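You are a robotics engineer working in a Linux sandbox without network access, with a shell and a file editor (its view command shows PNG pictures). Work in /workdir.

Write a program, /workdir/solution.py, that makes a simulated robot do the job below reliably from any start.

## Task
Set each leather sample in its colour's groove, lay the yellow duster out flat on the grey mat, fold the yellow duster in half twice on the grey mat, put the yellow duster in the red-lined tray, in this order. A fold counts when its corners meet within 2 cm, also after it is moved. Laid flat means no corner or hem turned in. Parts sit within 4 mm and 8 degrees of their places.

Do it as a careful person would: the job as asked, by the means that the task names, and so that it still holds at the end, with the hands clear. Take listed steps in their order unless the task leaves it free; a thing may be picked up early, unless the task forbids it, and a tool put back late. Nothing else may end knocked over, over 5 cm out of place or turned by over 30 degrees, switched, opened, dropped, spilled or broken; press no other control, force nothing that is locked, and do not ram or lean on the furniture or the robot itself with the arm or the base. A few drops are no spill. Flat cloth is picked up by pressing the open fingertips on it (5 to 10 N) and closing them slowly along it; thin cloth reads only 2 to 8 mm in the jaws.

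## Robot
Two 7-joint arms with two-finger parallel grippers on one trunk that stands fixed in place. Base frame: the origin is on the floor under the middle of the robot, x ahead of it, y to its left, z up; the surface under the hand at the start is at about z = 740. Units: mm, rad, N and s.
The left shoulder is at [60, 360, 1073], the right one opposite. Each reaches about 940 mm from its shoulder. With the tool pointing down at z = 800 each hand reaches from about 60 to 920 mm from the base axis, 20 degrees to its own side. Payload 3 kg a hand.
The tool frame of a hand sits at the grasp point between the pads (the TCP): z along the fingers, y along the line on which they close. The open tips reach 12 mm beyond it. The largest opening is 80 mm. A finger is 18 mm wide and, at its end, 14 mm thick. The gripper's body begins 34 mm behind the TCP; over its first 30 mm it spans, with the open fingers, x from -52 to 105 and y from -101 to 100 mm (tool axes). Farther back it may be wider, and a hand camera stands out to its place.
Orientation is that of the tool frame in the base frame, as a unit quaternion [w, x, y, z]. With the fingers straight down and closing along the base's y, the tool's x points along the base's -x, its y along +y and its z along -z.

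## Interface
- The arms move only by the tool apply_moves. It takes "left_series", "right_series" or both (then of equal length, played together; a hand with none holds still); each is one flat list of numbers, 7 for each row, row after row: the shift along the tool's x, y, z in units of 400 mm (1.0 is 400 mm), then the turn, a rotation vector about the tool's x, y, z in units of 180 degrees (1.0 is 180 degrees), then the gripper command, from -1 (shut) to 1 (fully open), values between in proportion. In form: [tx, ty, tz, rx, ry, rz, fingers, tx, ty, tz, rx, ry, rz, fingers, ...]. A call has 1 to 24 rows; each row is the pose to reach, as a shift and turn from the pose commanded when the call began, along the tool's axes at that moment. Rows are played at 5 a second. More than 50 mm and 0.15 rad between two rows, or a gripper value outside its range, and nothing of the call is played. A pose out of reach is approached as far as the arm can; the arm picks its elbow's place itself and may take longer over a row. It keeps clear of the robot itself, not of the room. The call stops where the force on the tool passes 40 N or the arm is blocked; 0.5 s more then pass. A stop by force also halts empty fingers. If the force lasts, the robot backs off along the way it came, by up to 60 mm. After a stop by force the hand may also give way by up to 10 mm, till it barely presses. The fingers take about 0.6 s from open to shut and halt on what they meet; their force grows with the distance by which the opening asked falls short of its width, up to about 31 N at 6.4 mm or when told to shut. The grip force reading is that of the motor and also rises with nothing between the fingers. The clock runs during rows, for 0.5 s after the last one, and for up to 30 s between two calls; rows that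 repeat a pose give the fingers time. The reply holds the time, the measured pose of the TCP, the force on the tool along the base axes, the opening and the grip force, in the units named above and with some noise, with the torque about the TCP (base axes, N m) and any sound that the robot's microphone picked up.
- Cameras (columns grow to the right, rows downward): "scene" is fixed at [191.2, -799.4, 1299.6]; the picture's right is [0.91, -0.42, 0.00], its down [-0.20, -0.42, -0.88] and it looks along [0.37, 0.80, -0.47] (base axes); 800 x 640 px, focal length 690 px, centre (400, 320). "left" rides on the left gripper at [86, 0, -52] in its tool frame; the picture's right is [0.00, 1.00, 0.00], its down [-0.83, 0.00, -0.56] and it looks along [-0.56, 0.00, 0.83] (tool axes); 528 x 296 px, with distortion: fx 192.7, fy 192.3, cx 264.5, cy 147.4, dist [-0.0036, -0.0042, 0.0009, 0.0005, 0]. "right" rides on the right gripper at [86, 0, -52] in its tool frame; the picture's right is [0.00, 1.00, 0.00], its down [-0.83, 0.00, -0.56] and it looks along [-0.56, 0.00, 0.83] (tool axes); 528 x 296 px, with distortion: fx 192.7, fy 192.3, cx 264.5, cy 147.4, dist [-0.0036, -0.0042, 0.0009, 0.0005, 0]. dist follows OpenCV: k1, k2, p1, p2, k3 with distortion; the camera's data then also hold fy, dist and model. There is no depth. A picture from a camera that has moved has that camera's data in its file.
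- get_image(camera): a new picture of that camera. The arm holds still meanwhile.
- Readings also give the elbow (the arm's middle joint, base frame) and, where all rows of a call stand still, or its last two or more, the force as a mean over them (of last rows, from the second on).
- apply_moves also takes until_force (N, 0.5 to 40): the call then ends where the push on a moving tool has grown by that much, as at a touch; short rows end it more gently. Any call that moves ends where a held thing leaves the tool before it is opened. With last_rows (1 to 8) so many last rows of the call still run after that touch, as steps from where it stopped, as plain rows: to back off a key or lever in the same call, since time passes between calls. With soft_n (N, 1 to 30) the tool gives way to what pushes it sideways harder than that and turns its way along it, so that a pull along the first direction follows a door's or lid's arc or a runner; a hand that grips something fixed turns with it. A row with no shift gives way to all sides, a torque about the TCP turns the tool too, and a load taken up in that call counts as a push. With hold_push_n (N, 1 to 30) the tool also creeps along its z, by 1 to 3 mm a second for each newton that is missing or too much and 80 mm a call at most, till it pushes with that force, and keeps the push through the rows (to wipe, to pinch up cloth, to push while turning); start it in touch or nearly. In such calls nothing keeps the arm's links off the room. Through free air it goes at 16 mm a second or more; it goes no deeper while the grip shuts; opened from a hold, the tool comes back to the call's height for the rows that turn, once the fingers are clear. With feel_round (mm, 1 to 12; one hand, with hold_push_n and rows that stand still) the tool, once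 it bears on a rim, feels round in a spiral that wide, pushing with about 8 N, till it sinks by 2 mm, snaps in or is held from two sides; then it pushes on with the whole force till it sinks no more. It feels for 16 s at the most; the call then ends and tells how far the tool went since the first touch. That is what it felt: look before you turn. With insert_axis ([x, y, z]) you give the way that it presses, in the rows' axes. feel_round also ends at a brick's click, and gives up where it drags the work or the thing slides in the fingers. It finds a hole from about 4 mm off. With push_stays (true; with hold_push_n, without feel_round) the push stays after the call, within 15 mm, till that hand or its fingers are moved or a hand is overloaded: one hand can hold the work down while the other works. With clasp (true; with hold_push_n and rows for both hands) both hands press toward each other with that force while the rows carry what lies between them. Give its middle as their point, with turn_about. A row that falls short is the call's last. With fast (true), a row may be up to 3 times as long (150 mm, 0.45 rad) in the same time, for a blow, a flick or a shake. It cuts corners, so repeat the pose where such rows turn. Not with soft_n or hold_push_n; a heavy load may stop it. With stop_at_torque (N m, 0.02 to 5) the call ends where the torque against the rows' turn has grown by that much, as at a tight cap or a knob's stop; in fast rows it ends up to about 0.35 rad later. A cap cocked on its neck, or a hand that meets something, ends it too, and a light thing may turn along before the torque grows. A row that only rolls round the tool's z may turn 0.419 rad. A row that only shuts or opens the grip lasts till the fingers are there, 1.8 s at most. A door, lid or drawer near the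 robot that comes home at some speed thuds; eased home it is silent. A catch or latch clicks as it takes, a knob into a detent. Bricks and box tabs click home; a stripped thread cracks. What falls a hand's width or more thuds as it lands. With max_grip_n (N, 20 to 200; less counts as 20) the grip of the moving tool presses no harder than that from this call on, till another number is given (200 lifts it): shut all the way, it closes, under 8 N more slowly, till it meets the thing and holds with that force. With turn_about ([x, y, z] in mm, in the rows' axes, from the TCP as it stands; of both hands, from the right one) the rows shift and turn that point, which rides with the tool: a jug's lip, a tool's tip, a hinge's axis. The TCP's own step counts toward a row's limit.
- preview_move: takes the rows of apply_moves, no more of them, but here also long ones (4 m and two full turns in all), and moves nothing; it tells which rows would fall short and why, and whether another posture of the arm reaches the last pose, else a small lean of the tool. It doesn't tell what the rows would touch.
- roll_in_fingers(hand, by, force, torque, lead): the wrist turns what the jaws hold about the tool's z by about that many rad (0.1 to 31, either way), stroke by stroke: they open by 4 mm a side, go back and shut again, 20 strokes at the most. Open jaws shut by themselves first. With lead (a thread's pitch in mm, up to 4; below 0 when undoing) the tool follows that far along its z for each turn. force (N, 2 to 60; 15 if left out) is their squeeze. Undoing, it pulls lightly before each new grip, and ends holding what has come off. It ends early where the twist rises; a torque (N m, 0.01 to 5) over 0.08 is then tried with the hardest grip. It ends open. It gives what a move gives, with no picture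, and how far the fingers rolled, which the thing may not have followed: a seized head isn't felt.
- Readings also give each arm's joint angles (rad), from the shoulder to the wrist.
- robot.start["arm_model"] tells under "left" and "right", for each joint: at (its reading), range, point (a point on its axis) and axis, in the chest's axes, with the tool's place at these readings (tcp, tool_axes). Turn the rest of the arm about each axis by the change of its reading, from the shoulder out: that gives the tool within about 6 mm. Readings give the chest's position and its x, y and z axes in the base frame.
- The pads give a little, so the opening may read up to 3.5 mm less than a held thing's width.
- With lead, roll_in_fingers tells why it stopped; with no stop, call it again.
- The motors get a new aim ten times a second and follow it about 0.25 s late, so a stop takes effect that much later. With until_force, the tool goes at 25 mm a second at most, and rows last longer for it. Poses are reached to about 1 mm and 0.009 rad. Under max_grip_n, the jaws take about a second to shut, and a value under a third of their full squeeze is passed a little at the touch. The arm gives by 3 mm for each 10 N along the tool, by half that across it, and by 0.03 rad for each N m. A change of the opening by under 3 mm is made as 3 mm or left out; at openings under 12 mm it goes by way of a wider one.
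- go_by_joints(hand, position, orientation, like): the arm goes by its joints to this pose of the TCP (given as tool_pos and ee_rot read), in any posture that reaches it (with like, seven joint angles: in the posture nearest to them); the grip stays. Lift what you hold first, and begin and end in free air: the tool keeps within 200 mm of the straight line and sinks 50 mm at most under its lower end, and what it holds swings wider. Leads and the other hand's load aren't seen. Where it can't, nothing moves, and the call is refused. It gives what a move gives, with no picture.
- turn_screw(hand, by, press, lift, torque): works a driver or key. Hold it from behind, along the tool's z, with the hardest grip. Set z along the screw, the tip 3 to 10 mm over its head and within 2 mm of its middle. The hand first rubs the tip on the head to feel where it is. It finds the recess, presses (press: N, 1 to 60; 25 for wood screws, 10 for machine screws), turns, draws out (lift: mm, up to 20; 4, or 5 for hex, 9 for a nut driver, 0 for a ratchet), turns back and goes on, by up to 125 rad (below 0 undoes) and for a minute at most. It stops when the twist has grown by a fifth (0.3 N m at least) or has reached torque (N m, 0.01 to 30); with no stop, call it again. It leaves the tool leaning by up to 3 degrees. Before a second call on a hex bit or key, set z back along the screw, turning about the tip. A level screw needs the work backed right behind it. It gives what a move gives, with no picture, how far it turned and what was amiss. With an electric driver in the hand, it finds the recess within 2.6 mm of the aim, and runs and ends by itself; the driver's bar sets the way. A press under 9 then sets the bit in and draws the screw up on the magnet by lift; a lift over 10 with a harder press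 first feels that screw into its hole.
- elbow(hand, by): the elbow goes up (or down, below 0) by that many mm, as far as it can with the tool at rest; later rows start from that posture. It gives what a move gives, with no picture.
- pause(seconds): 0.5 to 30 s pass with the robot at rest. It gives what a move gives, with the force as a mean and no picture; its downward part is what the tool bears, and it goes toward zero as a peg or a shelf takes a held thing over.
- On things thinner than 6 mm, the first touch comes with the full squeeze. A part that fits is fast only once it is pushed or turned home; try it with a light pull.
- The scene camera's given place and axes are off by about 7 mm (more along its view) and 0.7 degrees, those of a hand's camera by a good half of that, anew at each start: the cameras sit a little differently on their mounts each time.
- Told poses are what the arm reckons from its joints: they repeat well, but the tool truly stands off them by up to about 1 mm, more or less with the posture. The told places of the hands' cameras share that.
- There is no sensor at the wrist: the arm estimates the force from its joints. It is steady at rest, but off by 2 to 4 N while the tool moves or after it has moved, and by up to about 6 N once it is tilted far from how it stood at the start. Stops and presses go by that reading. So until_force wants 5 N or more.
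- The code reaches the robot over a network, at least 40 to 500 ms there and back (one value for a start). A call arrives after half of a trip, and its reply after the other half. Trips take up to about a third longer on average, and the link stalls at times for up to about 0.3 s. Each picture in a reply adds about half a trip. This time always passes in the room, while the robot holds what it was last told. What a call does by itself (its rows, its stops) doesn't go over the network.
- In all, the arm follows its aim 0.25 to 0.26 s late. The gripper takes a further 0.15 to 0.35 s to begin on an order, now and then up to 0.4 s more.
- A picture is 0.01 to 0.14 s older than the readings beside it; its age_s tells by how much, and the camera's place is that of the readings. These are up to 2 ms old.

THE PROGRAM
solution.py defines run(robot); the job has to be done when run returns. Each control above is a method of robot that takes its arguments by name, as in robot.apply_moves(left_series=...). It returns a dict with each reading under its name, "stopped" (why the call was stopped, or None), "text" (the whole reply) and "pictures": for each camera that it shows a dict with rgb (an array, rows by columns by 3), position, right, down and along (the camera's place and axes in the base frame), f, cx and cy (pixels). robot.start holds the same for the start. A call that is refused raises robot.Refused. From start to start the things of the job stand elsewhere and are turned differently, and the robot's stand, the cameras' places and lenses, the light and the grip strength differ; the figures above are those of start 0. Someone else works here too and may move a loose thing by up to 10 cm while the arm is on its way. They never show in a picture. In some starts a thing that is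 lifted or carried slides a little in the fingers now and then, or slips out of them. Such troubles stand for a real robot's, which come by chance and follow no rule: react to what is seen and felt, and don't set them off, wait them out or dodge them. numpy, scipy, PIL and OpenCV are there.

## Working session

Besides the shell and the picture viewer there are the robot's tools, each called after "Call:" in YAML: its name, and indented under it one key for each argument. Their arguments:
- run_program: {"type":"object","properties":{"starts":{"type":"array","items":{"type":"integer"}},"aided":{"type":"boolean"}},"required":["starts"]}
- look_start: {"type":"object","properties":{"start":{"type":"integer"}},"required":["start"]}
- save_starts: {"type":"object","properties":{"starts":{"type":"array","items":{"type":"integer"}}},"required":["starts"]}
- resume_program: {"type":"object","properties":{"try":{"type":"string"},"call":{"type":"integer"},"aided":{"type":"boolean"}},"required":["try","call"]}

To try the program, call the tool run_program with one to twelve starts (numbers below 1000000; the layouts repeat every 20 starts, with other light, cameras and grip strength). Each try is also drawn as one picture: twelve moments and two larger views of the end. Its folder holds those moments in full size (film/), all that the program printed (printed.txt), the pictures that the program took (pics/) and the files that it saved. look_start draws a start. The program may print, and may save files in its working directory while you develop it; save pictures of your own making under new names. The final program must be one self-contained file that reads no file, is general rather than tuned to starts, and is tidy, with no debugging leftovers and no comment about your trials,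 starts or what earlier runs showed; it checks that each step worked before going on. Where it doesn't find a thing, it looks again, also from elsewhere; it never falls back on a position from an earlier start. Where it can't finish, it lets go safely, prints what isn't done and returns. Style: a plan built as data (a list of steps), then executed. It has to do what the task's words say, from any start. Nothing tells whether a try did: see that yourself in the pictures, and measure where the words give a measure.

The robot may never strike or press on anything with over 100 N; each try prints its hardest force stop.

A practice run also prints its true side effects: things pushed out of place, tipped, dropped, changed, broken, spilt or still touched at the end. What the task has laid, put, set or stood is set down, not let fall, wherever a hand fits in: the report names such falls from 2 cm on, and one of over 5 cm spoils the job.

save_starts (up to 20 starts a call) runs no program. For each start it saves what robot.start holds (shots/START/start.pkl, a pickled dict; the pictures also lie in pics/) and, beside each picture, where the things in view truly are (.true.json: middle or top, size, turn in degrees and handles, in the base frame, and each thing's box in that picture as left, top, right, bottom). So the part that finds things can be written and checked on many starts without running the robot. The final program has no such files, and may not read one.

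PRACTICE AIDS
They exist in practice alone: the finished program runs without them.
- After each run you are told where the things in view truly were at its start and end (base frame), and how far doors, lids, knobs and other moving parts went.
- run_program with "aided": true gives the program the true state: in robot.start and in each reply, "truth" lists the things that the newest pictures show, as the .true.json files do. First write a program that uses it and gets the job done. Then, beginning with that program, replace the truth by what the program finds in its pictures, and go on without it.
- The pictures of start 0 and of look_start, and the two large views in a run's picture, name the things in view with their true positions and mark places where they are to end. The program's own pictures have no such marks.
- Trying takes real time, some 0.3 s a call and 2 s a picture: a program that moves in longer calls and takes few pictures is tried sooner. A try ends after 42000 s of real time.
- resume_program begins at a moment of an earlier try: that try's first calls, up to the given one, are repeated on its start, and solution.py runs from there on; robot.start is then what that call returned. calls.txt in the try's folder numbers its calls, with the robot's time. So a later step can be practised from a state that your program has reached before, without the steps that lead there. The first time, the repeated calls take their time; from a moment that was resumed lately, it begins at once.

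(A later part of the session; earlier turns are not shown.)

```bash
cd /workdir; cat src/cloth.py
```

```text
# ---------------------------------------------------------------- the duster: grips and strokes

HANDS = (("left", 1), ("right", -1))


class ClothHands:
    """The ways in which the hands look at, take, lay down and smooth the duster."""

    DEPTH = 36.0            # how far from its edge a scoop holds the cloth
    SEARCH_SPOTS = ((150, 280), (0, 0), (-60, 280), (100, -200), (220, 420))

    def __init__(self, site):
        self.site, self.arms = site, site.arms
        self.spot = None        # where the duster is thought to be
        self.outline = None     # as last seen; None once the duster has been handled
        self.hitches = 0        # since the duster was last laid out

    def holds(self, side):
        return self.arms.grip[side] < 8 and self.arms.width(side) > 0.7

    def look_down(self, spot, distance, side="left"):
        """A view of the spot from as nearly straight above as the arm reaches."""
        site = self.site
        poses = [vantage(at(spot, site.table), distance, site.mat[2], pitch, 44) for pitch in range(23, -18, -5)]
        site.travel(side, next((pose for pose in poses if within_reach(side, pose)), poses[-1]), 90)
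        return self.arms.look(side)

    def survey(self, distance=430):
        """The duster's whole outline, seen from above with the hands out of the way."""
        site = self.site
        site.stand_back(["right"])
        for spot in [self.spot] * (self.spot is not None) + [site.point(*spot) for spot in self.SEARCH_SPOTS]:
            for _ in range(3):
                outline = trace_duster(self.look_down(spot, distance), site.table + 4)
                if outline is None:
                    break
                centred = length(outline.middle - spot[:2]) < distance / 5
                spot = outline.middle
                if outline.whole and centred:
                    self.spot = spot
                    dbg_cloth(self, outline)  #DBG
                    return outline
                distance += 0 if outline.whole or not centred else 70
        raise Hitch("the yellow duster is not found")

    def glance(self, side, spot):
        """The outline as far as this hand sees it while the other one holds on to the duster."""
        outline = trace_duster(self.look_down(spot, 400, side), self.site.table + 4)
        if outline is None or not any(map(self.holds, SIDES)):
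            raise Hitch("the duster is not where it was laid")
        dbg_cloth(self, outline)  #DBG
        return outline

    @staticmethod
    def footprint(spot, turn, opening):
        """Two rows of points along the way that the fingertips sweep, from the back of one to the back of the other."""
        across = np.r_[-opening / 2 - 14, np.linspace(-opening / 2, opening / 2, 7), opening / 2 + 14]
        return placed([[(x, y) for y in across] for x in (-9, 9)], np.r_[spot[:2], turn[0]])

    def room(self, points):
        """How far the points stay from the tray's walls and the board."""
        site = self.site
        walls = np.abs(square_distance(local(points, site.tray), TRAY_HALF_SIZE - TRAY_WALL / 2)) - TRAY_WALL / 2
        return min(walls.min(), square_distance(local(points, site.board), BOARD_HALF_SIZE).min())

    def fingers_fit(self, spot, turn, opening):
        """Whether fingertips set down round the spot can shut without meeting the tray, the board or the mat's edge."""
        tips = self.footprint(spot, turn, opening)
        beyond_mat = on_mat(tips, self.site.mat).min(0)
        return self.room(tips) > 4 and (opening < 15 or beyond_mat[1:-1].max() < -2 or beyond_mat.min() > 2)

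    def first_fit(self, spots, turn, opening):
        return next((spot for spot in spots if self.fingers_fit(spot, turn, opening)), spots[0])

    def can_pinch(self, side, spot, turn, opening=44):
        return within_reach(side, tips_to(at(spot, self.site.table), turn)) and self.fingers_fit(spot, turn, opening)

    def press(self, side, spot, turn, opening, hover=50):
        """Sets the fingertips on the cloth at the spot. Returns the TCP's place at the touch."""
        site, arms = self.site, self.arms
        if not self.fingers_fit(spot, turn, opening):
            raise Hitch("the tray or the board is in the fingers' way")
        spot = spot[:2] - TIP * attitude(turn)[:2, 2]
        level = site.contact[side] + 9 * math.sin(math.radians(abs(turn[1])))
        if square_distance(local(spot, site.tray), TRAY_HALF_SIZE) < 0:
            level += TRAY_FLOOR
        site.travel(side, To(at(spot, level + 12), turn, opening), hover + TIP)
        return arms.touch(side, spot, turn, level - 4, level + 8)

    def pinch(self, side, spot, turn, opening, drift, hover, lean=0.0):
        """Presses the fingertips on the cloth and shuts them slowly along it; drift steers where they meet.

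        Once the cloth has buckled, the hand leans farther by that much, on to the fingertip that travels.
        """
        arms, start = self.arms, self.press(side, spot, turn, opening, hover) - (0, 0, 1)
        sweep = [(width, 0) for width in np.linspace(opening, 12, 1 + round((opening - 12) / 4))]
        clamp = [(0, rise) for rise in (1, 1.5, 2, 2, 2.5, 2.5, 3, 3)]

        def pose(width, rise, rub):
            shut = opening - max(width, 3)
            return To(start + at(drift * shut / 2, rise) + rub * attitude(turn)[:, 0],
                      leaning(turn, -drift, lean * np.clip((32 - width) / 16, 0, 1)), width)

        for stroke, rub in ((sweep, 0.6), (clamp, 0.3), ([(0, 6), (0, 8)], 0)):
            with suppress(Hitch):
                arms.go(side, *(pose(*row, rub * (-1) ** i) for i, row in enumerate(stroke)))
        print('w%.1f' % arms.width(side), end=' ')  #DBG
        return self.holds(side) and arms.width(side) > 1.2

    def scoop(self, side, edge, turn, outward, lean, depth=DEPTH):
        """Takes all layers at a point of their edge: one fingertip pins them, and the other one pushes them up."""
        turn, opening = leaning(turn, outward, lean), depth + 8
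        spot = self.first_fit([edge + (shift - depth / 2) * outward for shift in (4, 2, 0, -2)], turn, opening)
        return self.pinch(side, spot, turn, opening, -outward, 30, 3.0)

    def scoop_firmly(self, side, edge, turn, outward):
        """Scoops up an edge, anew if it is missed or jams crosswise in the jaws. Returns how deep it is held."""
        for depth, widest in ((self.DEPTH, 7), (self.DEPTH + 7, 7), (self.DEPTH + 3, 14)):
            if self.scoop(side, edge, turn, outward, 2.2, depth) and self.arms.width(side) < widest:
                return depth
            self.arms.go(side, To(grip=20), To(self.arms.pos(side) + at(10 * outward, 0), grip=40))
            self.press(side, edge - (depth + 12) * outward, leaning(turn, -outward, 1), 14, 38)
            self.stretch([side], outward)
            tell(self, 'again', side)  #DBG
        raise Hitch("the fingers did not catch the layers")

    def stretch(self, sides, onward):
        """Opens the pressed fingertips so that one pins the layers while the other one smooths them onward."""
        arms = self.arms
        starts = {side: arms.pos(side) for side in sides}

        def fits(width):
            return all(self.room(self.footprint(start[:2] + (width / 2 - 7) * onward, arms.turn(side), width)) > 2
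                       for side, start in starts.items())

        widths = [18, *takewhile(fits, range(22, 79, 4))]
        for stroke in ([(width, 0) for width in widths], [(widths[-1], 35)]):
            arms.move({side: [To(starts[side] + at((width / 2 - 7) * onward, rise), grip=width)
                              for width, rise in stroke] for side in sides}, 10)

    def drop_edge(self, sides, onward):
        """Lets go of a scooped edge, which points onward."""
        self.arms.move({side: [To(self.arms.pos(side) + at(shift * onward, rise), grip=width)
                               for shift, rise, width in ((6, -1, 14), (16, -1, 34), (15, 0, 34), (13, 32, 34))]
                        for side in sides}, 10)

    def catch(self, side, spot, turn, inward, opening=44, drift=0.0, hover=50):
        """Pinches the cloth at the spot or, failing that, farther inward."""
        depth = 0
        while depth < 48:
            if not self.fingers_fit(spot + depth * inward, turn, opening):
                depth += 2
            elif self.pinch(side, spot + depth * inward, turn, opening, drift * (depth < 10) * inward, hover):
                return
            else:
                self.arms.go(side, To(grip=20))
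                depth += 16
        raise Hitch("the fingers did not catch the cloth")

    @staticmethod
    def across(along, natural):
        """The turn at which the fingers shut across a direction; of the two ways round, the one nearer to natural."""
        return natural + wrap(bearing(along) - natural, 180), 0, 0

    def corner_grasp(self, corner, edge, natural):
        """The spot and the turn for taking a corner by one of its edges, with one fingertip beside the cloth."""
        along, turn = corner.hems[edge], self.across(corner.hems[edge], natural)
        spots = [corner.tip + inset * along + 12 * corner.inward(edge) for inset in (16, 21, 26, 31)]
        return self.first_fit(spots, turn, 44), turn

    def take_corner(self, side, corner, edge, natural):
        self.catch(side, *self.corner_grasp(corner, edge, natural), corner.inward(edge), drift=0.75)

    def pair(self, frame, x, z, span, grip=None, pitch=0.0):
        """Both hands facing each other, span apart across the frame's x axis."""
        return {side: To(at(placed(vec(x, sign * span / 2), frame), self.site.table + z),
                         (frame[2] - sign * 90, pitch, 0), grip) for side, sign in HANDS}

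    def both(self, *pairs, **options):
        return self.arms.move({side: [pair[side] for pair in pairs] for side in SIDES}, **options)

    def between_hands(self):
        """The frame of pair() that the hands stand in, and their span."""
        left, right = (self.arms.pos(side)[:2] for side in SIDES)
        return np.r_[(left + right) / 2, wrap(bearing(left - right) - 90)], length(left - right)

    def raise_and_carry(self, frame, x, z, span, pitch=0.0, rise_first=1.0):
        """Lifts what both hands hold and takes it to x of the frame; a share rise_first of the lift comes first."""
        low = self.arms.pos("left")[2] - self.site.table
        start = np.r_[self.between_hands()[0], low + rise_first * (z - low)]
        goal = np.r_[placed(vec(x, 0), frame), frame[2], z]
        count = max(4, math.ceil(abs(goal[2] - start[2]) / 6))
        self.both(*(self.pair(between[:3], 0, between[3], span, None, pitch)
                    for between in np.linspace(start, goal, count + 1)), step=24)

    def wipe_off(self, frame, x, span, distance, z):
        """Opens the fingers and strokes on by the distance at the height z, which lays down the part that they held."""
        self.arms.move({side: [To(grip=20)] for side in SIDES})
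        self.both(*(self.pair(frame, x + shift, height, span, grip) for shift, height, grip in (
            (4, z + 2, 40), (0.65 * distance, z, 60), (distance, z, 60), (distance, 60, 60))), step=10)

    def let_go(self):
        """Lowers whatever the hands hold to just over the table, opens them and raises them."""
        site, arms = self.site, self.arms
        self.outline = None
        self.hitches += 1
        holding = [side for side in SIDES if self.holds(side)]
        if holding:
            shift = site.point(0, 0) - np.mean([arms.pos(side) for side in holding], axis=0)
            shift *= min(arms.pos(side)[2] for side in holding) > site.table + 100
            arms.move({side: [To(at(arms.pos(side) + shift, arms.pos(side)[2])),
                              To(at(arms.pos(side) + shift, site.table + 45))] for side in holding}, step=25)
        arms.move({side: [To(arms.pos(side) + (0, 0, 4), grip=30), To(grip=60), To(arms.pos(side) + (0, 0, 5)),
                          To(site.raised(side))] for side in SIDES}, step=25)


# ---------------------------------------------------------------- the duster: spreading, folding, putting away

class Folder(ClothHands):
    """Lays the duster out flat, folds it twice and puts it in the tray."""

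    FAR_LIMIT = 165.0   # how far beyond the mat's middle a low hand may go
    NEAR_LIMIT = 315.0  # how near to the robot's middle low hands can face each other
    EASY_REACH = 570.0  # how far from the robot's middle one hand works best behind the other
    ASIDE = -20.0       # the pitch that keeps the wrists apart when the hands work close together
    PLAY = (14.5, 18)   # how far apart corners may seem from above, at first and at most; they may also curl up
    PAGE_TURN = ((0.02, 23), (0.07, 44), (0.15, 62), (0.27, 76), (0.4, 80), (0.52, 74), (0.9, 14), (1, 0))

    def __init__(self, site):
        super().__init__(site)
        self.openings = 0       # how often the duster has been opened up from a heap or a fold
        self.layings = 0        # how often it has been laid down afresh since then
        self.unfoldings = 0     # how often a first fold has been undone since then
        self.folds = 0
        self.meeting = (-1, -1)  # the place, as in Outline.box_corners, where the folded duster's own corners meet
        self.beneath = None     # where the corners lie that the second fold has covered
        self.stacks = {}        # the corners of the present outline that have been looked at closely

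    def seen(self):
        if self.outline is None:
            self.outline, self.stacks = self.survey(260 if self.folds else 430), {}
        return self.outline

    def handle(self):
        """The present outline, which is forgotten since the duster is about to be moved."""
        outline, self.outline = self.seen(), None
        return outline

    def find_tray(self):
        site = self.site
        site.stand_back(["right"])
        for spot in [site.tray] * (site.tray is not None) + [site.point(*spot) for spot in self.SEARCH_SPOTS[2::-1]]:
            for distance in (340, 260, 260):
                pose = spot_tray(self.look_down(spot, distance), site.table)
                if pose is None:
                    break
                if distance < 300 and length(pose[:2] - spot[:2]) < 25:
                    site.tray = pose
                    return
                spot = pose
        raise Hitch("the red-lined tray is not found")

    def lane(self):
        """The frame along whose x axis the duster is laid: on the mat, and between the board and the tray."""
        site = self.site
        right = site.extent(site.board, BOARD_HALF_SIZE)[1] + 164
        left = min(site.extent(site.tray, TRAY_HALF_SIZE)[0] - 178, 28)
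        y = np.clip(-0.1 * site.mat[1] - 5, right, left) if right < left else (right + left) / 2
        return np.r_[site.point(0, np.clip(y, -45, 34))[:2], site.mat[2]]

    # ---- from a heap to an open sheet

    def trail(self, heap, toward):
< truncated lines 276-360 >
...()
        return (outline.cover > 0.938 and outline.box()[1].min() > DUSTER_SIDE - 8 and outline.dent() < 11
                and all(corner.flaw < 8 for corner in corners) and on_mat(outline.points, self.site.mat).max() < 15)

    def smooth(self, hem, shifts):
        """Strokes the corners of a hem down with the shut fingertips, and draws them on by {side: shift}."""
        site, arms = self.site, self.arms
        turns = {side: hem.turn(sign) for side, sign in HANDS}
        spots = {side: self.first_fit([hem.ends[side].tip - inset * sign * hem.along - 11 * hem.outward
                                       for inset in range(9, 40, 3)], turns[side], 0) for side, sign in HANDS}
        if not all(self.can_pinch(side, spots[side], turns[side], 0) for side in SIDES):
            return
        arms.move({side: [To(at(spots[side] - 20 * sign * hem.along - 36 * hem.outward, site.contact[side] + rise),
                             turns[side], 0) for rise in (60, 12)] for side, sign in HANDS})
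        arms.move({side: [To(at(spots[side] - 16 * sign * hem.along - 30 * hem.outward, site.contact[side] + 5)),
                          To(at(spots[side], site.contact[side] + 4.5))] for side, sign in HANDS}, step=6)
        starts = {side: arms.touch(side, spots[side], turns[side], site.contact[side] - 4, site.contact[side] + 8)
                  for side in SIDES}
        ends = {side: starts[side] + at(shifts[side] + 2 * sign * hem.along, -0.5) for side, sign in HANDS}
        arms.move({side: [To(starts[side] - (0, 0, 0.5))] + [To(ends[side] + (0, 0, rise)) for rise in (0, 6, 60)]
                   for side in SIDES}, step=10)

    def draw_straight(self):
        """Draws the sheet toward the robot by its near corners, which turns out its far hem and lines it up."""
        hem, lane = self.handle().hems()["near"], self.lane()
        room = [min(172 + local(end.tip, self.site.mat)[0], length(end.tip - SHOULDERS[side][:2]) - 285)
                for side, end in hem.ends.items()]
        pull, middle = np.clip(min(room), 2, 45), local(hem.middle, lane)
        faults = {side: vec(local(end.tip, lane)[0] - middle[0], middle[1]) for side, end in hem.ends.items()}
        self.smooth(hem, {side: placed(vec(-pull, 0) - np.clip(faults[side], -pull / 3, pull / 3), vec(0, 0, lane[2]))
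                          for side in SIDES})

    def square_up(self):
        """Smooths the far corners, and slides them along their hem till the sheet is square."""
        for _ in range(3):
            outline = self.handle()
            hem = outline.hems()["far"]
            shift = 4 * hem.outward - np.clip(outline.skew() + 3, -20, 20) * hem.along
            self.smooth(hem, dict.fromkeys(SIDES, shift))
            if abs(self.seen().skew() + 1) < 3 or not self.lies_flat():
                return

    def grasps(self, hem):
        """For each hand, the corner of the hem, the edge to take it by and the yaw to come near."""
        return {side: (hem.ends[side], hem.ends[side].edge_toward(hem.ends[side].tip - sign * hem.along),
                       hem.turn(sign)[0]) for side, sign in HANDS}

    def lay_again(self, hem):
        """Takes the sheet up by the corners of a hem and lays it down afresh."""
        site = self.site
        self.handle()
        self.layings += 1
        self.arms.move({side: [To(site.clear_of_leaflet(at(hem.ends[side].tip, site.table + 90)), hem.turn(sign), 44)]
                        for side, sign in HANDS})
        for side, grasp in self.grasps(hem).items():
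            self.take_corner(side, *grasp)
        self.lay_out()

    def unfold(self, hem):
        """Takes a duster that is folded once by its upper layer alone, and lays it out."""
        self.handle()
        self.layings, self.unfoldings = 0, self.unfoldings + 1
        spots = {side: hem.ends[side].tip - 22 * sign * hem.along - 46 * hem.outward for side, sign in HANDS}
        self.arms.move({side: [To(at(spots[side], self.site.table + 90), hem.turn(sign), 44)] for side, sign in HANDS})
        for side, sign in HANDS:
            self.catch(side, spots[side], hem.turn(sign), -hem.outward)
        self.lay_out()

    def spread(self):
        """Brings the duster one stage nearer to lying flat."""
        folds, self.folds, self.beneath = self.folds, 0, None
        if self.site.tray is None:
            self.find_tray()
        outline = self.seen()
        hems = outline.hems()
        # The far hem is the one that was held last: if that did not make the sheet flat, the near one is better.
        flaws = {place: hems[place].flaw + extra for place, extra in (("near", 0), ("far", 20))
                 if all(self.can_pinch(side, *self.corner_grasp(*grasp))
                        for side, grasp in self.grasps(hems[place]).items())}
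        place = min(flaws, key=flaws.get, default=None)
        print('flaws', {k: round(v) for k, v in flaws.items()}, end=' ')  #DBG
        # Cloth that is folded the same way again tends to go wrong the same way, so it is soon opened up anew.
        if folds == 1 and self.unfoldings < 2 and outline.cover > 0.42 and hems["near"].flaw < 40:
            self.unfold(hems["near"])
        elif outline.cover < 0.58 or place is None or flaws[place] > 70 or self.hitches > 1 or self.layings > 3:
            self.open_up(bearing(self.meeting) if folds == 2 else 200)
        else:
            self.lay_again(hems[place])
        outline = self.seen()
        near = outline.hems()["near"]
        if outline.cover > 0.88 and near.flaw < 30 and abs(local(outline.middle, self.lane())[1]) < 15:
            self.draw_straight()
            self.square_up()

    # ---- folding

    def stack(self, place):
        """The layers at a corner of the folded duster, from a close look."""
        outline = self.seen()
        if place not in self.stacks:
            tip, yaw = outline.box_corners()[place].tip, outline.box()[0][2]
            ways = -np.array(place)[:, None] * [heading(yaw), heading(yaw + 90)]
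            close = trace_duster(self.look_down(tip + 10 * ways.sum(0), 150), self.site.table + 7)
            if close is None:
                raise Hitch("the duster is not where it was seen")
            self.stacks[place] = close.stack(tip, ways)
            print('s%d,%d' % tuple(self.stacks[place].setbacks), end=' ')  #DBG
        return self.stacks[place]

    def lies_folded(self, folds):
        """Whether the duster has been folded that often, and no layer or corner stands out from the others."""
        if self.folds != folds:
            return False
        outline = self.seen()
        excess = outline.box()[1] - DUSTER_SIDE * vec(0.5, 1 / folds)
        if excess.min() < -6 or outline.cover * 2 ** folds < 0.9 or outline.dent() > 14 or outline.inner_edges() > 150:
            return False
        play = np.interp(self.openings, (6, 14), self.PLAY)
        # A top layer that seems short counts for less after one fold, where it may be the shade in a curled hem,
        # and for more after two, where its corner also stays up on the other layers.
        weight = 0.7 if folds == 1 else 1.25
        for place in [self.meeting] + [(-1, 1)] * (folds == 1):
            stack = self.stack(place)
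            overhang = 0 if self.beneath is None else self.beneath - stack.tip + 2
            print('o', np.round(overhang), end=' ')  #DBG
            if length(np.maximum(np.maximum(1.3 * excess, overhang), weight * stack.setbacks)) > play:
                return False
        return True

    def is_folded(self, folds):
        return self.lies_folded(folds) and on_mat(self.seen().points, self.site.mat).max() < 25

    def is_put_away(self):
        return (self.lies_folded(2)
                and square_distance(local(self.seen().points, self.site.tray), TRAY_HALF_SIZE).max() < 5)

    def fold_first(self):
        """Lifts the sheet by the middles of its side hems, and draws it down doubled till the hems trail behind."""
        site, outline, lane = self.site, self.handle(), self.lane()
        corners = outline.box_corners()
        middles = {side: outline.nearest((corners[1, sign].tip + corners[-1, sign].tip) / 2) for side, sign in HANDS}
        along = unit(middles["left"] - middles["right"])
        turns = {side: (bearing(along) - 90 - sign * 90, 0, 0) for side, sign in HANDS}
        self.arms.move({side: [To(at(middles[side], site.table + 90), turns[side], 46)] for side in SIDES})
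        # The far half will be the lower layer, which has the longer way round the crease.
        for side, sign in HANDS:
            self.catch(side, middles[side] - 18 * sign * along + 5 * leftward(along), turns[side], -sign * along, 46)
        span, end = self.between_hands()[1] - 1, np.clip(self.EASY_REACH - lane[0], -40, 60)
        start = max(end - 260, self.NEAR_LIMIT - lane[0])
        self.raise_and_carry(lane, start, 175, span)
        landing = ((start, 170), (start + 55, 135), (start + 160, 40), (end, 23))
        self.both(*(self.pair(lane, x, z, span) for x, z in landing), step=15)
        self.wipe_off(lane, end, span, 38, 28)
        tell(self, 'laid')  #DBG
        # A stroke just over the top layer drives any ruck out at the hems.
        stroke = ((end - 10, 50), (end - 30, 21), (end - 150, 20), (end - 150, 60))
        self.both(*(self.pair(lane, x, z, span - 4, 0) for x, z in stroke), step=12)
        self.spot, self.folds, self.meeting = placed(vec(end - 55, 0), lane), 1, (-1, -1)

    def fold_second(self):
        """Turns the strip's left half over like a page: one hand has both hems' corners, the other one the crease."""
        site, arms, beneath, outline = self.site, self.arms, self.stack(self.meeting).tip, self.handle()
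        corners, yaw = outline.box_corners(), outline.box()[0][2]
        ahead, onward = heading(yaw), heading(yaw - 90)
        places = {side: -sign if self.lane()[1] < 0 else sign for side, sign in HANDS}
        near, far = sorted(SIDES, key=places.get)
        edges = {side: corners[x, 1].tip - 19 * x * ahead for side, x in places.items()}
        turns = {side: (yaw - sign * 90 * (places[side] + 1), self.ASIDE, 0) for side, sign in HANDS}
        site.stand_back([far])
        depths = {near: self.scoop_firmly(near, edges[near], (yaw, 0, 0), -onward)}
        arms.go(near, tips_to(arms.tips(near), turns[near]))
        beside = site.clear_of_leaflet(at(edges[far] + 70 * ahead - 80 * places["left"] * onward, site.table + 130))
        with suppress(Short):
            arms.go(far, To(beside, turns[far], 44))
        arms.untwist(far, site.rest(far))
        arms.go(far, To(beside, turns[far], 44), To(at(edges[far] + 30 * ahead + 14 * onward, site.table + 90)))
        # The first scoop has drawn the other corner toward it.
        edges[far] = spot_left_edge(arms.look(far), np.r_[corners[1, 1].tip, yaw], 19, site.table + 4)
        print('drawn', (edges[far] - corners[1, 1].tip).round(), end=' ')  #DBG
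        arms.go(far, To(at(edges[far] + 4 * ahead + 14 * onward, site.table + 45)))
        depths[far] = self.scoop_firmly(far, edges[far], turns[far], -onward)
        starts = {side: arms.tips(side) for side in SIDES}
        # The hem between the hands stays a little slack, or it would be pulled through the fingers.
        ends = {side: at(corners[x, -1].tip - (23 * x + 9) * ahead - (depths[side] - 1) * onward, site.table + 13)
                for side, x in places.items()}
        tell(self, 'scooped', near)  #DBG
        # The way down is flat, so that the crease comes to its place only at the very end.
        arms.move({side: [tips_to(starts[side] + share * (ends[side] - starts[side]) + (0, 0, rise), turns[side])
                          for share, rise in self.PAGE_TURN] for side in SIDES}, step=14)
        tell(self, 'turned', near)  #DBG
        self.drop_edge(SIDES, onward)
        turns = {side: leaning(turns[side], -onward, 1) for side in SIDES}
        spots = {side: corners[x, -1].tip - 18 * x * ahead - (depths[side] + 27) * onward for side, x in places.items()}
        arms.move({side: [tips_to(at(spots[side], site.table + 45), turns[side], 14)] for side in SIDES})
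        for side in SIDES:
            self.press(side, spots[side], turns[side], 14, 14)
        self.stretch(SIDES, onward)
        arms.move({side: [To(arms.pos(side) + at(30 * x * ahead - 80 * onward, 110))] for side, x in places.items()})
        self.spot, self.folds, self.beneath = outline.middle + 75 * onward, 2, beneath
        self.unflap()
        self.pat()

    def unflap(self):
        """Strokes a turned-back flap of the folded duster's top layer to where the corners meet."""
        if self.seen().inner_edges() < 350:
            return
        outline = self.handle()
        tip = outline.box_corners()[self.meeting].tip
        inward = unit(outline.middle - tip)
        turn = self.across(leftward(inward), 0)
        for depth in (175, 130, 85):
            if self.room(self.footprint(tip + (depth - 32) * inward, turn, 78)) > 4:
                self.press("left", tip + depth * inward, leaning(turn, inward, 1), 14, 38)
                self.stretch(["left"], -inward)

    def pat(self):
        """Presses the folded duster's corners together."""
        outline = self.handle()
        tip = outline.box_corners()[self.meeting].tip
        inward = unit(outline.middle - tip)
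        turn = self.across(leftward(inward), 0)
        if self.fingers_fit(tip + 22 * inward, turn, 0):
            self.press("left", tip + 22 * inward, turn, 0, 38)
            self.arms.wait(3)

    def put_away(self):
        """Draws the folded duster over the tray's rim by the corner where its creases meet, which ties all layers."""
        site, arms = self.site, self.arms
        self.outline = None
        self.find_tray()
        outline = self.handle()
        outward = -unit(placed(self.meeting, vec(0, 0, outline.box()[0][2])))
        if not self.scoop("left", outline.farthest(outward), (bearing(outward) - 90, 0, 0), outward, 3.0, 42):
            raise Hitch("the fingers did not catch the folded duster")
        tell(self, 'got')  #DBG
        # The duster trails like a cart, so the hand swings wide to bring it in along the tray's diagonal.
        # It turns no sooner than the duster does, since a twist pleats the layers and shifts them.
        way = ((195, -200, 35, -45, 0), (190, -115, 60, -25, 0), (125, -35, 75, 5, 0), (40, 15, 70, 30, 5),
               (-55, 57, 28, 45, 10))
        self.spot, self.meeting, self.beneath = site.tray[:2], (1, -1), None
        arms.go("left", *(To(at(placed(vec(x, y), site.tray), site.table + z), (site.tray[2] + yaw, pitch, 0))
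                          for x, y, z, yaw, pitch in way), step=12)
        tell(self, 'down')  #DBG
        arms.go("left", *(To(arms.pos("left") + at(shift * heading(site.tray[2] + 135), rise), grip=18)
                          for shift, rise in ((4, -1), (10, -1), (10, 40))), step=10)
        self.pat()
```

```bash
cd /workdir; ls -a . src dev | head -150; sed -n 274,362p src/cloth.py
```

```text
.:
.
..
__pycache__
dev
l.sh
m.sh
n.sh
pics
runs
s.sh
shots
solution.py
src
start0
v

dev:
.
..
L.py
M031.pkl
acc.py
bt.py
build.sh
c133.txt
c137.txt
cal.py
cam.py
cn.py
col.pkl
cu.py
cyc.py
dots.py
dots_127_start60.pkl
dots_127_start61.pkl
dots_127_start62.pkl
dots_127_start63.pkl
dots_127_start64.pkl
dots_127_start65.pkl
dots_127_start66.pkl
dots_127_start67.pkl
dots_127_start68.pkl
dots_127_start69.pkl
dots_133_start86.pkl
dots_133_start87.pkl
dots_133_start90.pkl
dots_133_start91.pkl
dots_133_start92.pkl
dots_133_start93.pkl
dots_133_start94.pkl
dots_133_start95.pkl
dots_133_start96.pkl
dots_133_start97.pkl
dots_133_start98.pkl
dots_133_start99.pkl
dots_137_start100.pkl
dots_137_start101.pkl
dots_137_start102.pkl
dots_137_start103.pkl
dots_137_start104.pkl
dots_137_start105.pkl
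dots_137_start106.pkl
dots_137_start107.pkl
dots_137_start108.pkl
dots_137_start109.pkl
dots_137_start110.pkl
dots_137_start111.pkl
dr.py
dr2.py
dr3.py
e1.py
e10.py
e11.py
e12.py
e13.py
e14.py
e15.py
e16.py
e17.py
e18.py
e19.py
e2.py
e20.py
e21.py
e22.py
e3.py
e4.py
e5.py
e6.py
e7.py
e8.py
e9.py
ed.py
fin.py
fin2.py
fp.py
gap.py
hs.sh
hv.py
hz.py
lay.py
lib0.py
pg.py
pv.py
pw.py
rg.py
rs.py
s104.py
sb.py
sb2.py
sb_a.pkl
sb_u.pkl
sc.py
seq.py
solution_v10.py
solution_v11.py
sv.py
t1.py
t10.py
t11.py
t12.py
t13.py
t14.py
t15.py
t16.py
t17.py
t18.py
t19.py
t2.py
t20.py
t21.py
t22.py
t23.py
t24.py
t25.py
t26.py
t27.py
t28.py
t29.py
t3.py
t30.py
t31.py
t32.py
t33.py
t34.py
t35.py
t36.py
t37.py
t38.py

    def trail(self, heap, toward):
        """Lets the duster hang from a tip and lays it down in a line. Returns the way to its tail and its length."""
        site, arms = self.site, self.arms
        # A tip toward the given bearing is preferred; after hitches, other sides are tried.
        bias = 0.2 * heading(toward + (0, 0, 70, -70)[self.hitches % 4])
        offsets, depth = heap.points - heap.middle, 52 if self.openings else 30
        for tip in heap.points[np.argsort(-np.linalg.norm(offsets, axis=1) - offsets @ bias)]:
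            inward = unit(heap.middle - tip)
            spot, turn = tip + depth * inward, self.across(leftward(inward), -20)
            if self.can_pinch("left", spot, turn):
                break
        else:
            raise Hitch("the duster is out of reach")
        print('tip', dbg_corner(tip), end=' ')  #DBG
        self.catch("left", spot, turn, inward, hover=90)
        here, start, end = arms.pos("left"), site.point(-70, -90, 390), site.point(140, 300, 30)
        start -= overreach("left", start, (0, 0, 0))
        yaw = bearing(start - end)
        arms.go("left", To(at(here + 0.2 * (start - here), site.table + 200)),
                To(at(here + 0.5 * (start - here), start[2]), (yaw, 0, 0)), To(start), step=30)
        arms.go("right", To(at(start - (0, 230, 0), site.table + 175), (90, -28, 0), 44))
        drop = hanging_length(arms.look("right"), arms.tips("left"))
        print('hang', drop, end=' ')  #DBG
        arms.go("left", To(at((start + end) / 2, site.table + 230)),
                To(at(end + 0.08 * (start - end), end[2] + 15), (yaw, self.ASIDE, 0)), To(end), step=30)
        self.spot = site.point(60, 130)
        return unit((start - end)[:2]), drop

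    def open_up(self, toward):
        """Finds two corners of one hem by letting the duster hang, since its lowest point is always a corner."""
        site, arms, lane = self.site, self.arms, self.lane()
        tailward, drop = self.trail(self.handle(), toward)
        self.openings, self.layings, self.unfoldings = self.openings + 1, 0, 0
        rope = self.glance("right", site.point(0, 20))
        first = rope.corner(rope.farthest(tailward), 45)
        print('A', round(first.angle), np.round(first.runs), round(first.blunt), round(length(first.tip - arms.pos("left")[:2])), dbg_corner(first.tip), end=' ')  #DBG
        if length(first.tip - arms.pos("left")[:2]) < 215:
            raise Hitch("no corner has come free")
        self.take_corner("right", first, int(np.argmax(first.runs)), site.mat[2] + 70)
        self.hang_and_lay(lane, max(drop - 35, self.between_hands()[1]), 130, -13)
        here = arms.pos("left")
        arms.go("left", To(grip=20), To(grip=50), To(here + (0, 0, 1), grip=60), To(here + (0, 0, 70)),
                To(here + (-40, 110, 170)), step=25)

        sail = self.glance("left", placed(vec(0, 60), lane))
        held = arms.pos("right")[:2]
        second = sail.corner(sail.farthest(-heading(lane[2])), 50)
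        print('D', round(second.angle), np.round(second.runs), round(second.blunt), round(length(second.tip - held)), dbg_corner(second.tip), end=' ')  #DBG
        if length(second.tip - held) < 200:
            raise Hitch("no second corner has come free")
        # Two corners may lie on each other here; with both fingertips on the cloth only the upper one is caught.
        edge = second.edge_toward(held)
        deeper = 18 * (second.angle > 115 or second.blunt > 12)
        spot = second.tip + (26 + deeper) * second.hems[edge] + (38 + deeper) * second.inward(edge)
        arms.go("left", To(at(spot + 70 * unit(spot - held), site.table + 200), (bearing(held - spot), -6.5, 0)))
        arms.go("right", To(turn=(bearing(spot - held), self.ASIDE, 0)))
        self.catch("left", spot, (bearing(held - spot), -6.5, 0), second.inward(edge), 40)
        self.lay_out()

    def hang_and_lay(self, frame, widest, end, pitch):
        """Hangs the duster from both hands, pulls it taut and draws it down on to the mat, to x = end of the frame."""
        start = end - 320
        self.raise_and_carry(frame, start, 295, self.between_hands()[1], pitch, 0.4)
        print('span %.0f' % self.between_hands()[1], end='>')  #DBG
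        taut = self.both(self.pair(frame, start, 295, widest, pitch=pitch), step=3, until_force=5.5)
        span = self.between_hands()[1] - 4 * taut
        print('%.0f' % span, end=' ')  #DBG
        self.both(self.pair(frame, start, 294, span, pitch=pitch), self.pair(frame, end - 40, 38, span, pitch=pitch),
                  self.pair(frame, end, 23, span, pitch=pitch), step=22)
        self.spot = placed(vec(end - 130, 0), frame)
        return span

    def lay_out(self):
        """Lays down the duster, held by the corners of a hem."""
        lane, end = self.lane(), self.FAR_LIMIT - 40
        self.wipe_off(lane, end, self.hang_and_lay(lane, 264, end, -6), 40, 21)
        self.hitches = 0

    # ---- from an open sheet to a flat one

    def is_flat(self):
        return self.lies_flat() and abs(self.seen().skew()) < 8

    def lies_flat(self):
        outline = self.seen()
        corners = outline.box_corners().values()
        return (outline.cover > 0.938 and outline.box()[1].min() > DUSTER_SIDE - 8 and outline.dent() < 11
                and all(corner.flaw < 8 for corner in corners) and on_mat(outline.points, self.site.mat).max() < 15)
```

```bash
cd /workdir; cat dev/seq.py; echo ------; cat dev/why.py; ls runs | tail -30
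```

```text
import pickle,glob,sys,numpy as np
for f in sorted(glob.glob('/workdir/dev/why_%s*.pkl'%sys.argv[1])):
    print('\n==',f[-7:-4],end=' '); R=pickle.load(open(f,'rb')); ben=None
    for i,r in enumerate(R):
        last=i+1==len(R) or R[i+1]['n']-r['n']>24
        if r['cover']>0.36:
            ok=i+1<len(R) and R[i+1]['cover']<0.36 and R[i+1]['n']-r['n']<90
            if r['st']: ben=r['st'][0][2]; w=r['size']
            print('\n%d'%r['n'] if ok else '[%d %dx%d r%d d%.0f %s]'%(r['n'],*r['size'],r['r'],r['d'],' '.join('%.0f,%.0f'%tuple(s[3]) for s in r['st'][:2])),end=' ')
        elif r['st']:
            s=r['st'][0]
            if s[1]==(-1,-1): print('F2:%d e%.0f,%.0f s%.0f,%.0f o%.0f,%.0f'%(r['n'],*(r['size']-w*(1,.5)),*s[3],*(ben-s[2])),end=' ')
            else: print('T:%d e%.0f,%.0f s%.0f,%.0f'%(r['n'],*(r['size'][::-1]-w*(1,.5)),*s[3][::-1]),end=' ')
        elif last: print('X:%d %dx%d r%d d%.0f'%(r['n'],*r['size'],r['r'],r['d']),end=' ')
------
# usage: why.py RUN -> per fold check: measures; pickles them
import sys,glob,json,os,pickle
import numpy as np, cv2, importlib.util
sp=importlib.util.spec_from_file_location('S','/workdir/dev/solution_v10.py'); S=importlib.util.module_from_spec(sp); sp.loader.exec_module(S)
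def views(run,side='left'):
    for f in sorted(glob.glob(run+f'/pics/*_{side}.png'),key=lambda f:int(os.path.basename(f).split('_')[0])):
        n=int(os.path.basename(f).split('_')[0])
        d=json.load(open(f[:-4]+'.json'))
        if n<100 or d['position'][2]>1050 or d['position'][2]<870 or abs(d['right'][1]-1)>0.02: continue
        d['rgb']=cv2.imread(f)[...,::-1].copy()
        yield n,S.View(d,np.zeros(6),np.ones(3))
for run in sorted(sum([glob.glob('/workdir/runs/'+a) for a in sys.argv[1:]],[])):
    o=None; rec=[]
    for n,v in views(run):
        if v.eye[2]>930:
            o=S.trace_duster(v,744)
            if o is not None and o.whole: rec.append(dict(n=n,cover=o.cover,size=o.box()[1],r=o.inner_edges(),d=o.dent(),mid=o.middle,st=[]))
            else: o=None
            continue
        if o is None: continue
        c=S.trace_duster(v,747)
        if c is None: continue
        mid=v.on_level([[264,110]],744)[0][:2]; bc=o.box_corners(); place=min(bc,key=lambda p:S.length(bc[p].tip-mid))
        if S.length(bc[place].tip-mid)>35: continue
        tip,yaw=bc[place].tip,o.box()[0][2]; ways=-np.array(place)[:,None]*[S.heading(yaw),S.heading(yaw+90)]
        st=c.stack(tip,ways)
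        rec[-1]['st'].append((n,place,st.tip,st.setbacks))
    pickle.dump(rec,open('/workdir/dev/why_%s.pkl'%os.path.basename(run),'wb'))
133_start99
134_start91
135_start91
136_start86
136_start92
136_start97
137_start100
137_start101
137_start102
137_start103
137_start104
137_start105
137_start106
137_start107
137_start108
137_start109
137_start110
137_start111
138_start112
138_start113
138_start114
138_start115
138_start116
138_start117
138_start118
138_start119
138_start120
138_start121
138_start122
138_start123
```

```bash
cd /workdir; cat src/core.py
```

```text
"""Sets the leather samples in their grooves, then spreads, folds and puts away the duster.

Lengths are in mm and angles in degrees, in the robot's base frame, unless a comment says otherwise.
"""
import math
from collections import namedtuple
from contextlib import suppress
from functools import partial
from itertools import takewhile

import cv2
import numpy as np
from scipy import ndimage, optimize
from scipy.spatial.transform import Rotation

SIDES = ("left", "right")
USUAL_TABLE = 740.0
TIP = 12.3                                  # the fingertips reach this far beyond the TCP
CAMERA_AT = np.array([86.5, 0.0, -52.0])    # a hand camera's place in the tool frame
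FINGERS_DOWN = np.diag([-1.0, 1.0, -1.0])
SHOULDERS = {"left": (60.0, 360.0, 1073.0), "right": (60.0, -360.0, 1073.0)}
WRIST_BEHIND, WRIST_ASIDE = 207.0, 88.0     # the wrist's place from the TCP, along and across the fingers
WRIST_RANGE = (226.0, 710.0)                # from the shoulder, with the elbow up
LOWEST_YAW = {"left": -225.0, "right": -135.0}


class Hitch(Exception):
    """A move or a check has failed; the step may be attempted again."""


class Short(Hitch):
    """An arm has fallen short of a pose."""


# ---------------------------------------------------------------- geometry

def vec(*parts):
    return np.array(parts, float)


def unit(v):
    return np.asarray(v, float) / np.linalg.norm(v)


def length(v):
    return float(np.linalg.norm(v))


def at(point, z):
    return vec(point[0], point[1], z)


def heading(angle):
    return vec(math.cos(math.radians(angle)), math.sin(math.radians(angle)))


def bearing(v):
    return math.degrees(math.atan2(v[1], v[0]))


def leftward(v):
    return vec(-v[1], v[0])


def wrap(angle, period=360.0):
    return (angle + period / 2) % period - period / 2


def placed(points, pose):
    """Points of a thing's own frame in the outer frame, given its pose (x, y, yaw)."""
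    points = np.array(points, float)
    ahead = heading(pose[2])
    points[..., :2] = points[..., :1] * ahead + points[..., 1:2] * leftward(ahead) + pose[:2]
    return points


def local(points, pose):
    """Points of the outer frame in the frame of a thing with the pose (x, y, yaw)."""
    ahead = heading(pose[2])
    return (np.asarray(points, float)[..., :2] - pose[:2]) @ np.array([ahead, leftward(ahead)]).T


def attitude(turn):
    """The tool's axes for (yaw, pitch, roll); at zero the fingers point down and the camera is on the robot's side."""
    return Rotation.from_euler("ZYX", turn, degrees=True).as_matrix() @ FINGERS_DOWN


def turn_of(axes, yaw):
    """The (yaw, pitch, roll) of the tool's axes, with the yaw nearest to the given one."""
    turn = Rotation.from_matrix(axes @ FINGERS_DOWN).as_euler("ZYX", degrees=True)
    turn[0] = yaw + wrap(turn[0] - yaw)
    return turn


def leaning(turn, direction, angle):
    """The turn of a hand that leans by the angle, with its wrist toward the level direction."""
    lean = Rotation.from_rotvec(angle * at(leftward(direction), 0), degrees=True).as_matrix()
    return turn_of(lean @ attitude(turn), turn[0])


def yaw_facing(side, direction):
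    """The yaw, within the arm's range, at which the hand's camera looks along the direction."""
    return (bearing(direction) - LOWEST_YAW[side]) % 360 + LOWEST_YAW[side]


To = namedtuple("To", "pos turn grip", defaults=(None, None, None))


def tips_to(point, turn, grip=None):
    """The hand's pose that has the fingertips at the point."""
    return To(point - TIP * attitude(turn)[:, 2], turn, grip)


def vantage(target, distance, yaw, pitch=23.0, grip=None):
    """The hand's pose that has the target in the middle of the free part of its camera's picture."""
    axes = attitude((yaw, pitch, 0.0))
    sight = axes @ vec(-math.sin(math.radians(23)), 0.0, math.cos(math.radians(23)))
    return To(target - distance * sight - axes @ CAMERA_AT, (yaw, pitch, 0.0), grip)


def overreach(side, pos, turn, strained=False):
    """How far, and which way, the wrist would lie outside the shell that the arm reaches with ease.

    A strained arm gets nearer by swinging its elbow aside, which is left to work close over the table.
    """
    nearest = WRIST_RANGE[0] - strained * np.interp(pos[2] - USUAL_TABLE, (90, 130), (45, 0))
    along = attitude(turn)[:, 2]
    arm = pos - WRIST_BEHIND * along - SHOULDERS[side]
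    arm -= WRIST_ASIDE * unit(arm - (arm @ along) * along)
    excess = arm - np.clip(length(arm), nearest, WRIST_RANGE[1]) * unit(arm)
    return excess if length(arm) > nearest else at(excess, 0)


def within_reach(side, pose):
    return length(overreach(side, pose.pos, pose.turn)) < 0.5


# ---------------------------------------------------------------- cameras

class View:
    """A picture with its camera's geometry; mount corrects the camera's told pose, and gain its colour cast."""

    FINGER_ROW = 200

    def __init__(self, picture, mount, gain):
        self.picture, self.gain = picture, gain
        self.rgb = np.asarray(picture["rgb"])
        u, _, vt = np.linalg.svd(np.array([picture["right"], picture["down"], picture["along"]], float))
        told = u @ vt
        self.axes = Rotation.from_rotvec(mount[3:], degrees=True).as_matrix() @ told
        self.eye = np.array(picture["position"], float) + mount[:3] @ told
        self.focal = vec(picture["f"], picture.get("fy", picture["f"]))
        self.middle = vec(picture["cx"], picture["cy"])
        self.dist = np.array(picture.get("dist", np.zeros(5)), float)

    def project(self, points):
        seen = (np.asarray(points, float) - self.eye) @ self.axes.T
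        depth = np.maximum(seen[..., 2], 1e-3)
        x, y = seen[..., 0] / depth, seen[..., 1] / depth
        k1, k2, p1, p2, k3 = self.dist
        r2 = np.minimum(x * x + y * y, 3.0)
        gain = 1 + r2 * (k1 + r2 * (k2 + r2 * k3))
        bent = np.stack([x * gain + 2 * p1 * x * y + p2 * (r2 + 2 * x * x),
                         y * gain + 2 * p2 * x * y + p1 * (r2 + 2 * y * y)], -1)
        return bent * self.focal + self.middle

    def on_level(self, pixels, z):
        """Where the rays through the pixels meet the level z."""
        matrix = np.array([[self.focal[0], 0, self.middle[0]], [0, self.focal[1], self.middle[1]], [0, 0, 1]])
        flat = cv2.undistortPoints(np.asarray(pixels, float).reshape(-1, 1, 2), matrix, self.dist).reshape(-1, 2)
        rays = np.c_[flat, np.ones(len(flat))] @ self.axes
        return self.eye + rays * (z - self.eye[2]) / rays[:, 2:]

    def shows(self, pixels):
        """Which pixels lie in the picture and clear of the hand's own fingers."""
        rows, columns = self.rgb.shape[:2]
        u, v = pixels[..., 0], pixels[..., 1]
        return (u > 2) & (u < columns - 3) & (v > 2) & (v < self.FINGER_ROW)

    def colours(self, pixels):
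        """The picture's colours at an array (rows, columns, 2) of pixels."""
        grid = pixels.astype(np.float32)
        return cv2.remap(self.rgb * np.float32(self.gain), grid[..., 0], grid[..., 1], cv2.INTER_LINEAR,
                         borderMode=cv2.BORDER_REPLICATE)

    def white(self):
        """The lightness of the table, on the scale of tones()."""
        return float(np.log(np.percentile(self.rgb[:self.FINGER_ROW:2, ::2].mean(-1), 90) + 8))


# ---------------------------------------------------------------- arms

class Arms:
    """Plays waypoints on one or both arms and keeps their latest readings."""

    def __init__(self, robot):
        self.robot = robot
        self.reading = robot.start
        self.grip = {side: self.width(side) if self.width(side) > 12 else 0.0 for side in SIDES}
        self.mount = {side: np.zeros(6) for side in SIDES}
        self.gain = {side: np.ones(3) for side in SIDES}
        self.stuck = set()      # the arms that have fallen short of a pose
        self.yaw = {side: 0.0 for side in SIDES}
        for side in SIDES:
            self.yaw[side] = yaw_facing(side, heading(self.turn(side)[0]))

    def pos(self, side):
        return np.array(self.reading[side + "_tool_pos"], float)

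    def axes(self, side):
        w, x, y, z = self.reading[side + "_ee_rot"]
        return Rotation.from_quat([x, y, z, w]).as_matrix()

    def tips(self, side):
        return self.pos(side) + TIP * self.axes(side)[:, 2]

    def turn(self, side):
        return turn_of(self.axes(side), self.yaw[side])

    def width(self, side):
        return self.reading[side + "_gripper_width"]

    def time(self):
        return self.reading["time_s"]

    def look(self, side):
        return View(self.robot.get_image(camera=side)["pictures"][side], self.mount[side], self.gain[side])

    def wait(self, seconds=0.5):
        self.reading = self.robot.pause(seconds=seconds)

    def untwist(self, side, pose):
        """If the arm has wandered into an awkward posture, takes it by its joints to the pose, with the elbow up."""
        joints = self.reading[side + "_joint angles"]
        if abs(joints[2]) < 0.7 and abs(joints[4]) < 1.4 and side not in self.stuck:
            return
        pos = pose.pos - overreach(side, pose.pos, pose.turn)
        offset, mirror = (pos - SHOULDERS[side])[:2], -1 if side == "left" else 1
        upright = [mirror * math.radians(bearing(offset)), (length(offset) - 520) / 400, 0, joints[3], 0, 1.0,
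                   mirror * math.radians(bearing(offset) - pose.turn[0])]
        x, y, z, w = Rotation.from_matrix(attitude(pose.turn)).as_quat().tolist()
        self.stuck.discard(side)
        try:
            self.reading = self.robot.go_by_joints(hand=side, position=pos.tolist(), orientation=[w, x, y, z],
                                                   like=upright)
            self.yaw[side] = pose.turn[0]
        except self.robot.Refused:
            print('refused', end=' ')  #DBG
            self.reading = self.robot.elbow(hand=side, by=200)
        print('untwist', joints, self.reading[side + "_joint angles"], self.reading['stopped'], end=' ')  #DBG

    @staticmethod
    def _leg(now, aims, step):
        """The rows from one waypoint to the next: kept within reach, and shorter where a hand is low over the table."""
        paths, effort = {side: np.linspace(now[side], aims[side], 31) for side in aims}, np.full(30, 1e-6)
        for side, path in paths.items():
            path[1:, :3] -= [overreach(side, state[:3], state[3:6], True) for state in path[1:]]
            change = np.diff(path, axis=0)
            steps = np.where(path[1:, 2] < USUAL_TABLE + 40, min(step, 15), step)
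            effort = np.max([effort, np.linalg.norm(change[:, :3], axis=1) / steps,
                             np.linalg.norm(change[:, 3:6], axis=1) / 7.5], axis=0)
        spent = np.r_[0, np.cumsum(effort)]
        marks = np.linspace(0, spent[-1], math.ceil(spent[-1]) + 1)[1:]
        return {side: np.stack([np.interp(marks, spent, column) for column in path.T], -1)
                for side, path in paths.items()}

    def _states(self, ways, step):
        """Cuts the waypoints into rows of (x, y, z, yaw, pitch, roll, grip), equally many for each hand."""
        now = {side: np.r_[self.pos(side), self.turn(side), self.grip[side]] for side in ways}
        states = {side: [] for side in ways}
        for i in range(max(map(len, ways.values()))):
            aims = {side: now[side].copy() for side in ways}
            for side, way in ways.items():
                for part, value in zip((slice(0, 3), slice(3, 6), slice(6, 7)), way[min(i, len(way) - 1)]):
                    if value is not None:
                        aims[side][part] = value
            if any(length(aims[side] - now[side]) > 1e-6 for side in ways):
                for side, rows in self._leg(now, aims, step).items():
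                    states[side] += list(rows)
                    now[side] = rows[-1]
        return states

    def _series(self, side, states):
        origin, axes = self.pos(side), self.axes(side)
        series = []
        for state in states:
            series += list((state[:3] - origin) @ axes / 400)
            series += list(Rotation.from_matrix(axes.T @ attitude(state[3:6])).as_rotvec() / math.pi)
            series.append(np.clip(state[6] / 40 - 1, -1, 1))
        return [float(number) for number in series]

    def move(self, ways, step=40.0, **options):
        """Plays {side: [To, ...]}. Tells whether a touch that was asked for ended it; any other stop is a Hitch."""
        states = self._states(ways, step)
        count = max(map(len, states.values()))
        for rows in np.array_split(range(count), math.ceil(count / 22)) if count else ():
            part = {side: [states[side][row] for row in rows] for side in ways}
            series = {side + "_series": self._series(side, part[side]) for side in ways}
            try:
                self.reading = self.robot.apply_moves(**series, **options)
            except self.robot.Refused as refusal:
                raise Hitch(f"a move was refused: {refusal}") from refusal
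            stopped = self.reading["stopped"]
            for side in ways:
                self.yaw[side] = part[side][-1][3]
                self.grip[side] = self.width(side) if stopped and self.width(side) > 12 else part[side][-1][6]
            if stopped and "as much as was asked" in stopped:
                return True
            if stopped:
                raise Hitch(stopped)
            short = {side for side in ways if length(self.pos(side) - part[side][-1][:3]) > 15}
            self.stuck |= short
            if short:
                print('SHORT', [(s, part[s][-1].round(), self.pos(s).round(), self.reading[s + "_joint angles"]) for s in short], ' '.join(l for l in self.reading['text'].split(chr(10)) if not l.startswith(('left_', 'right_', 'time', 'chest', 'truth')))[:200])  #DBG
                raise Short("an arm can't follow the way")
        return False

    def go(self, side, *way, **options):
        return self.move({side: way}, **options)

    def touch(self, side, spot, turn, lowest, highest):
        """Lowers the TCP over the spot till the hand feels a touch below highest, or reaches lowest."""
        if length(self.pos(side)[:2] - spot[:2]) > 10:
            raise Hitch("the hand does not reach the spot")
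        for _ in range(4):
            self.go(side, To(at(spot, lowest), turn), step=2.0, until_force=5)
            if self.pos(side)[2] < highest:
                break
        return self.pos(side)
```

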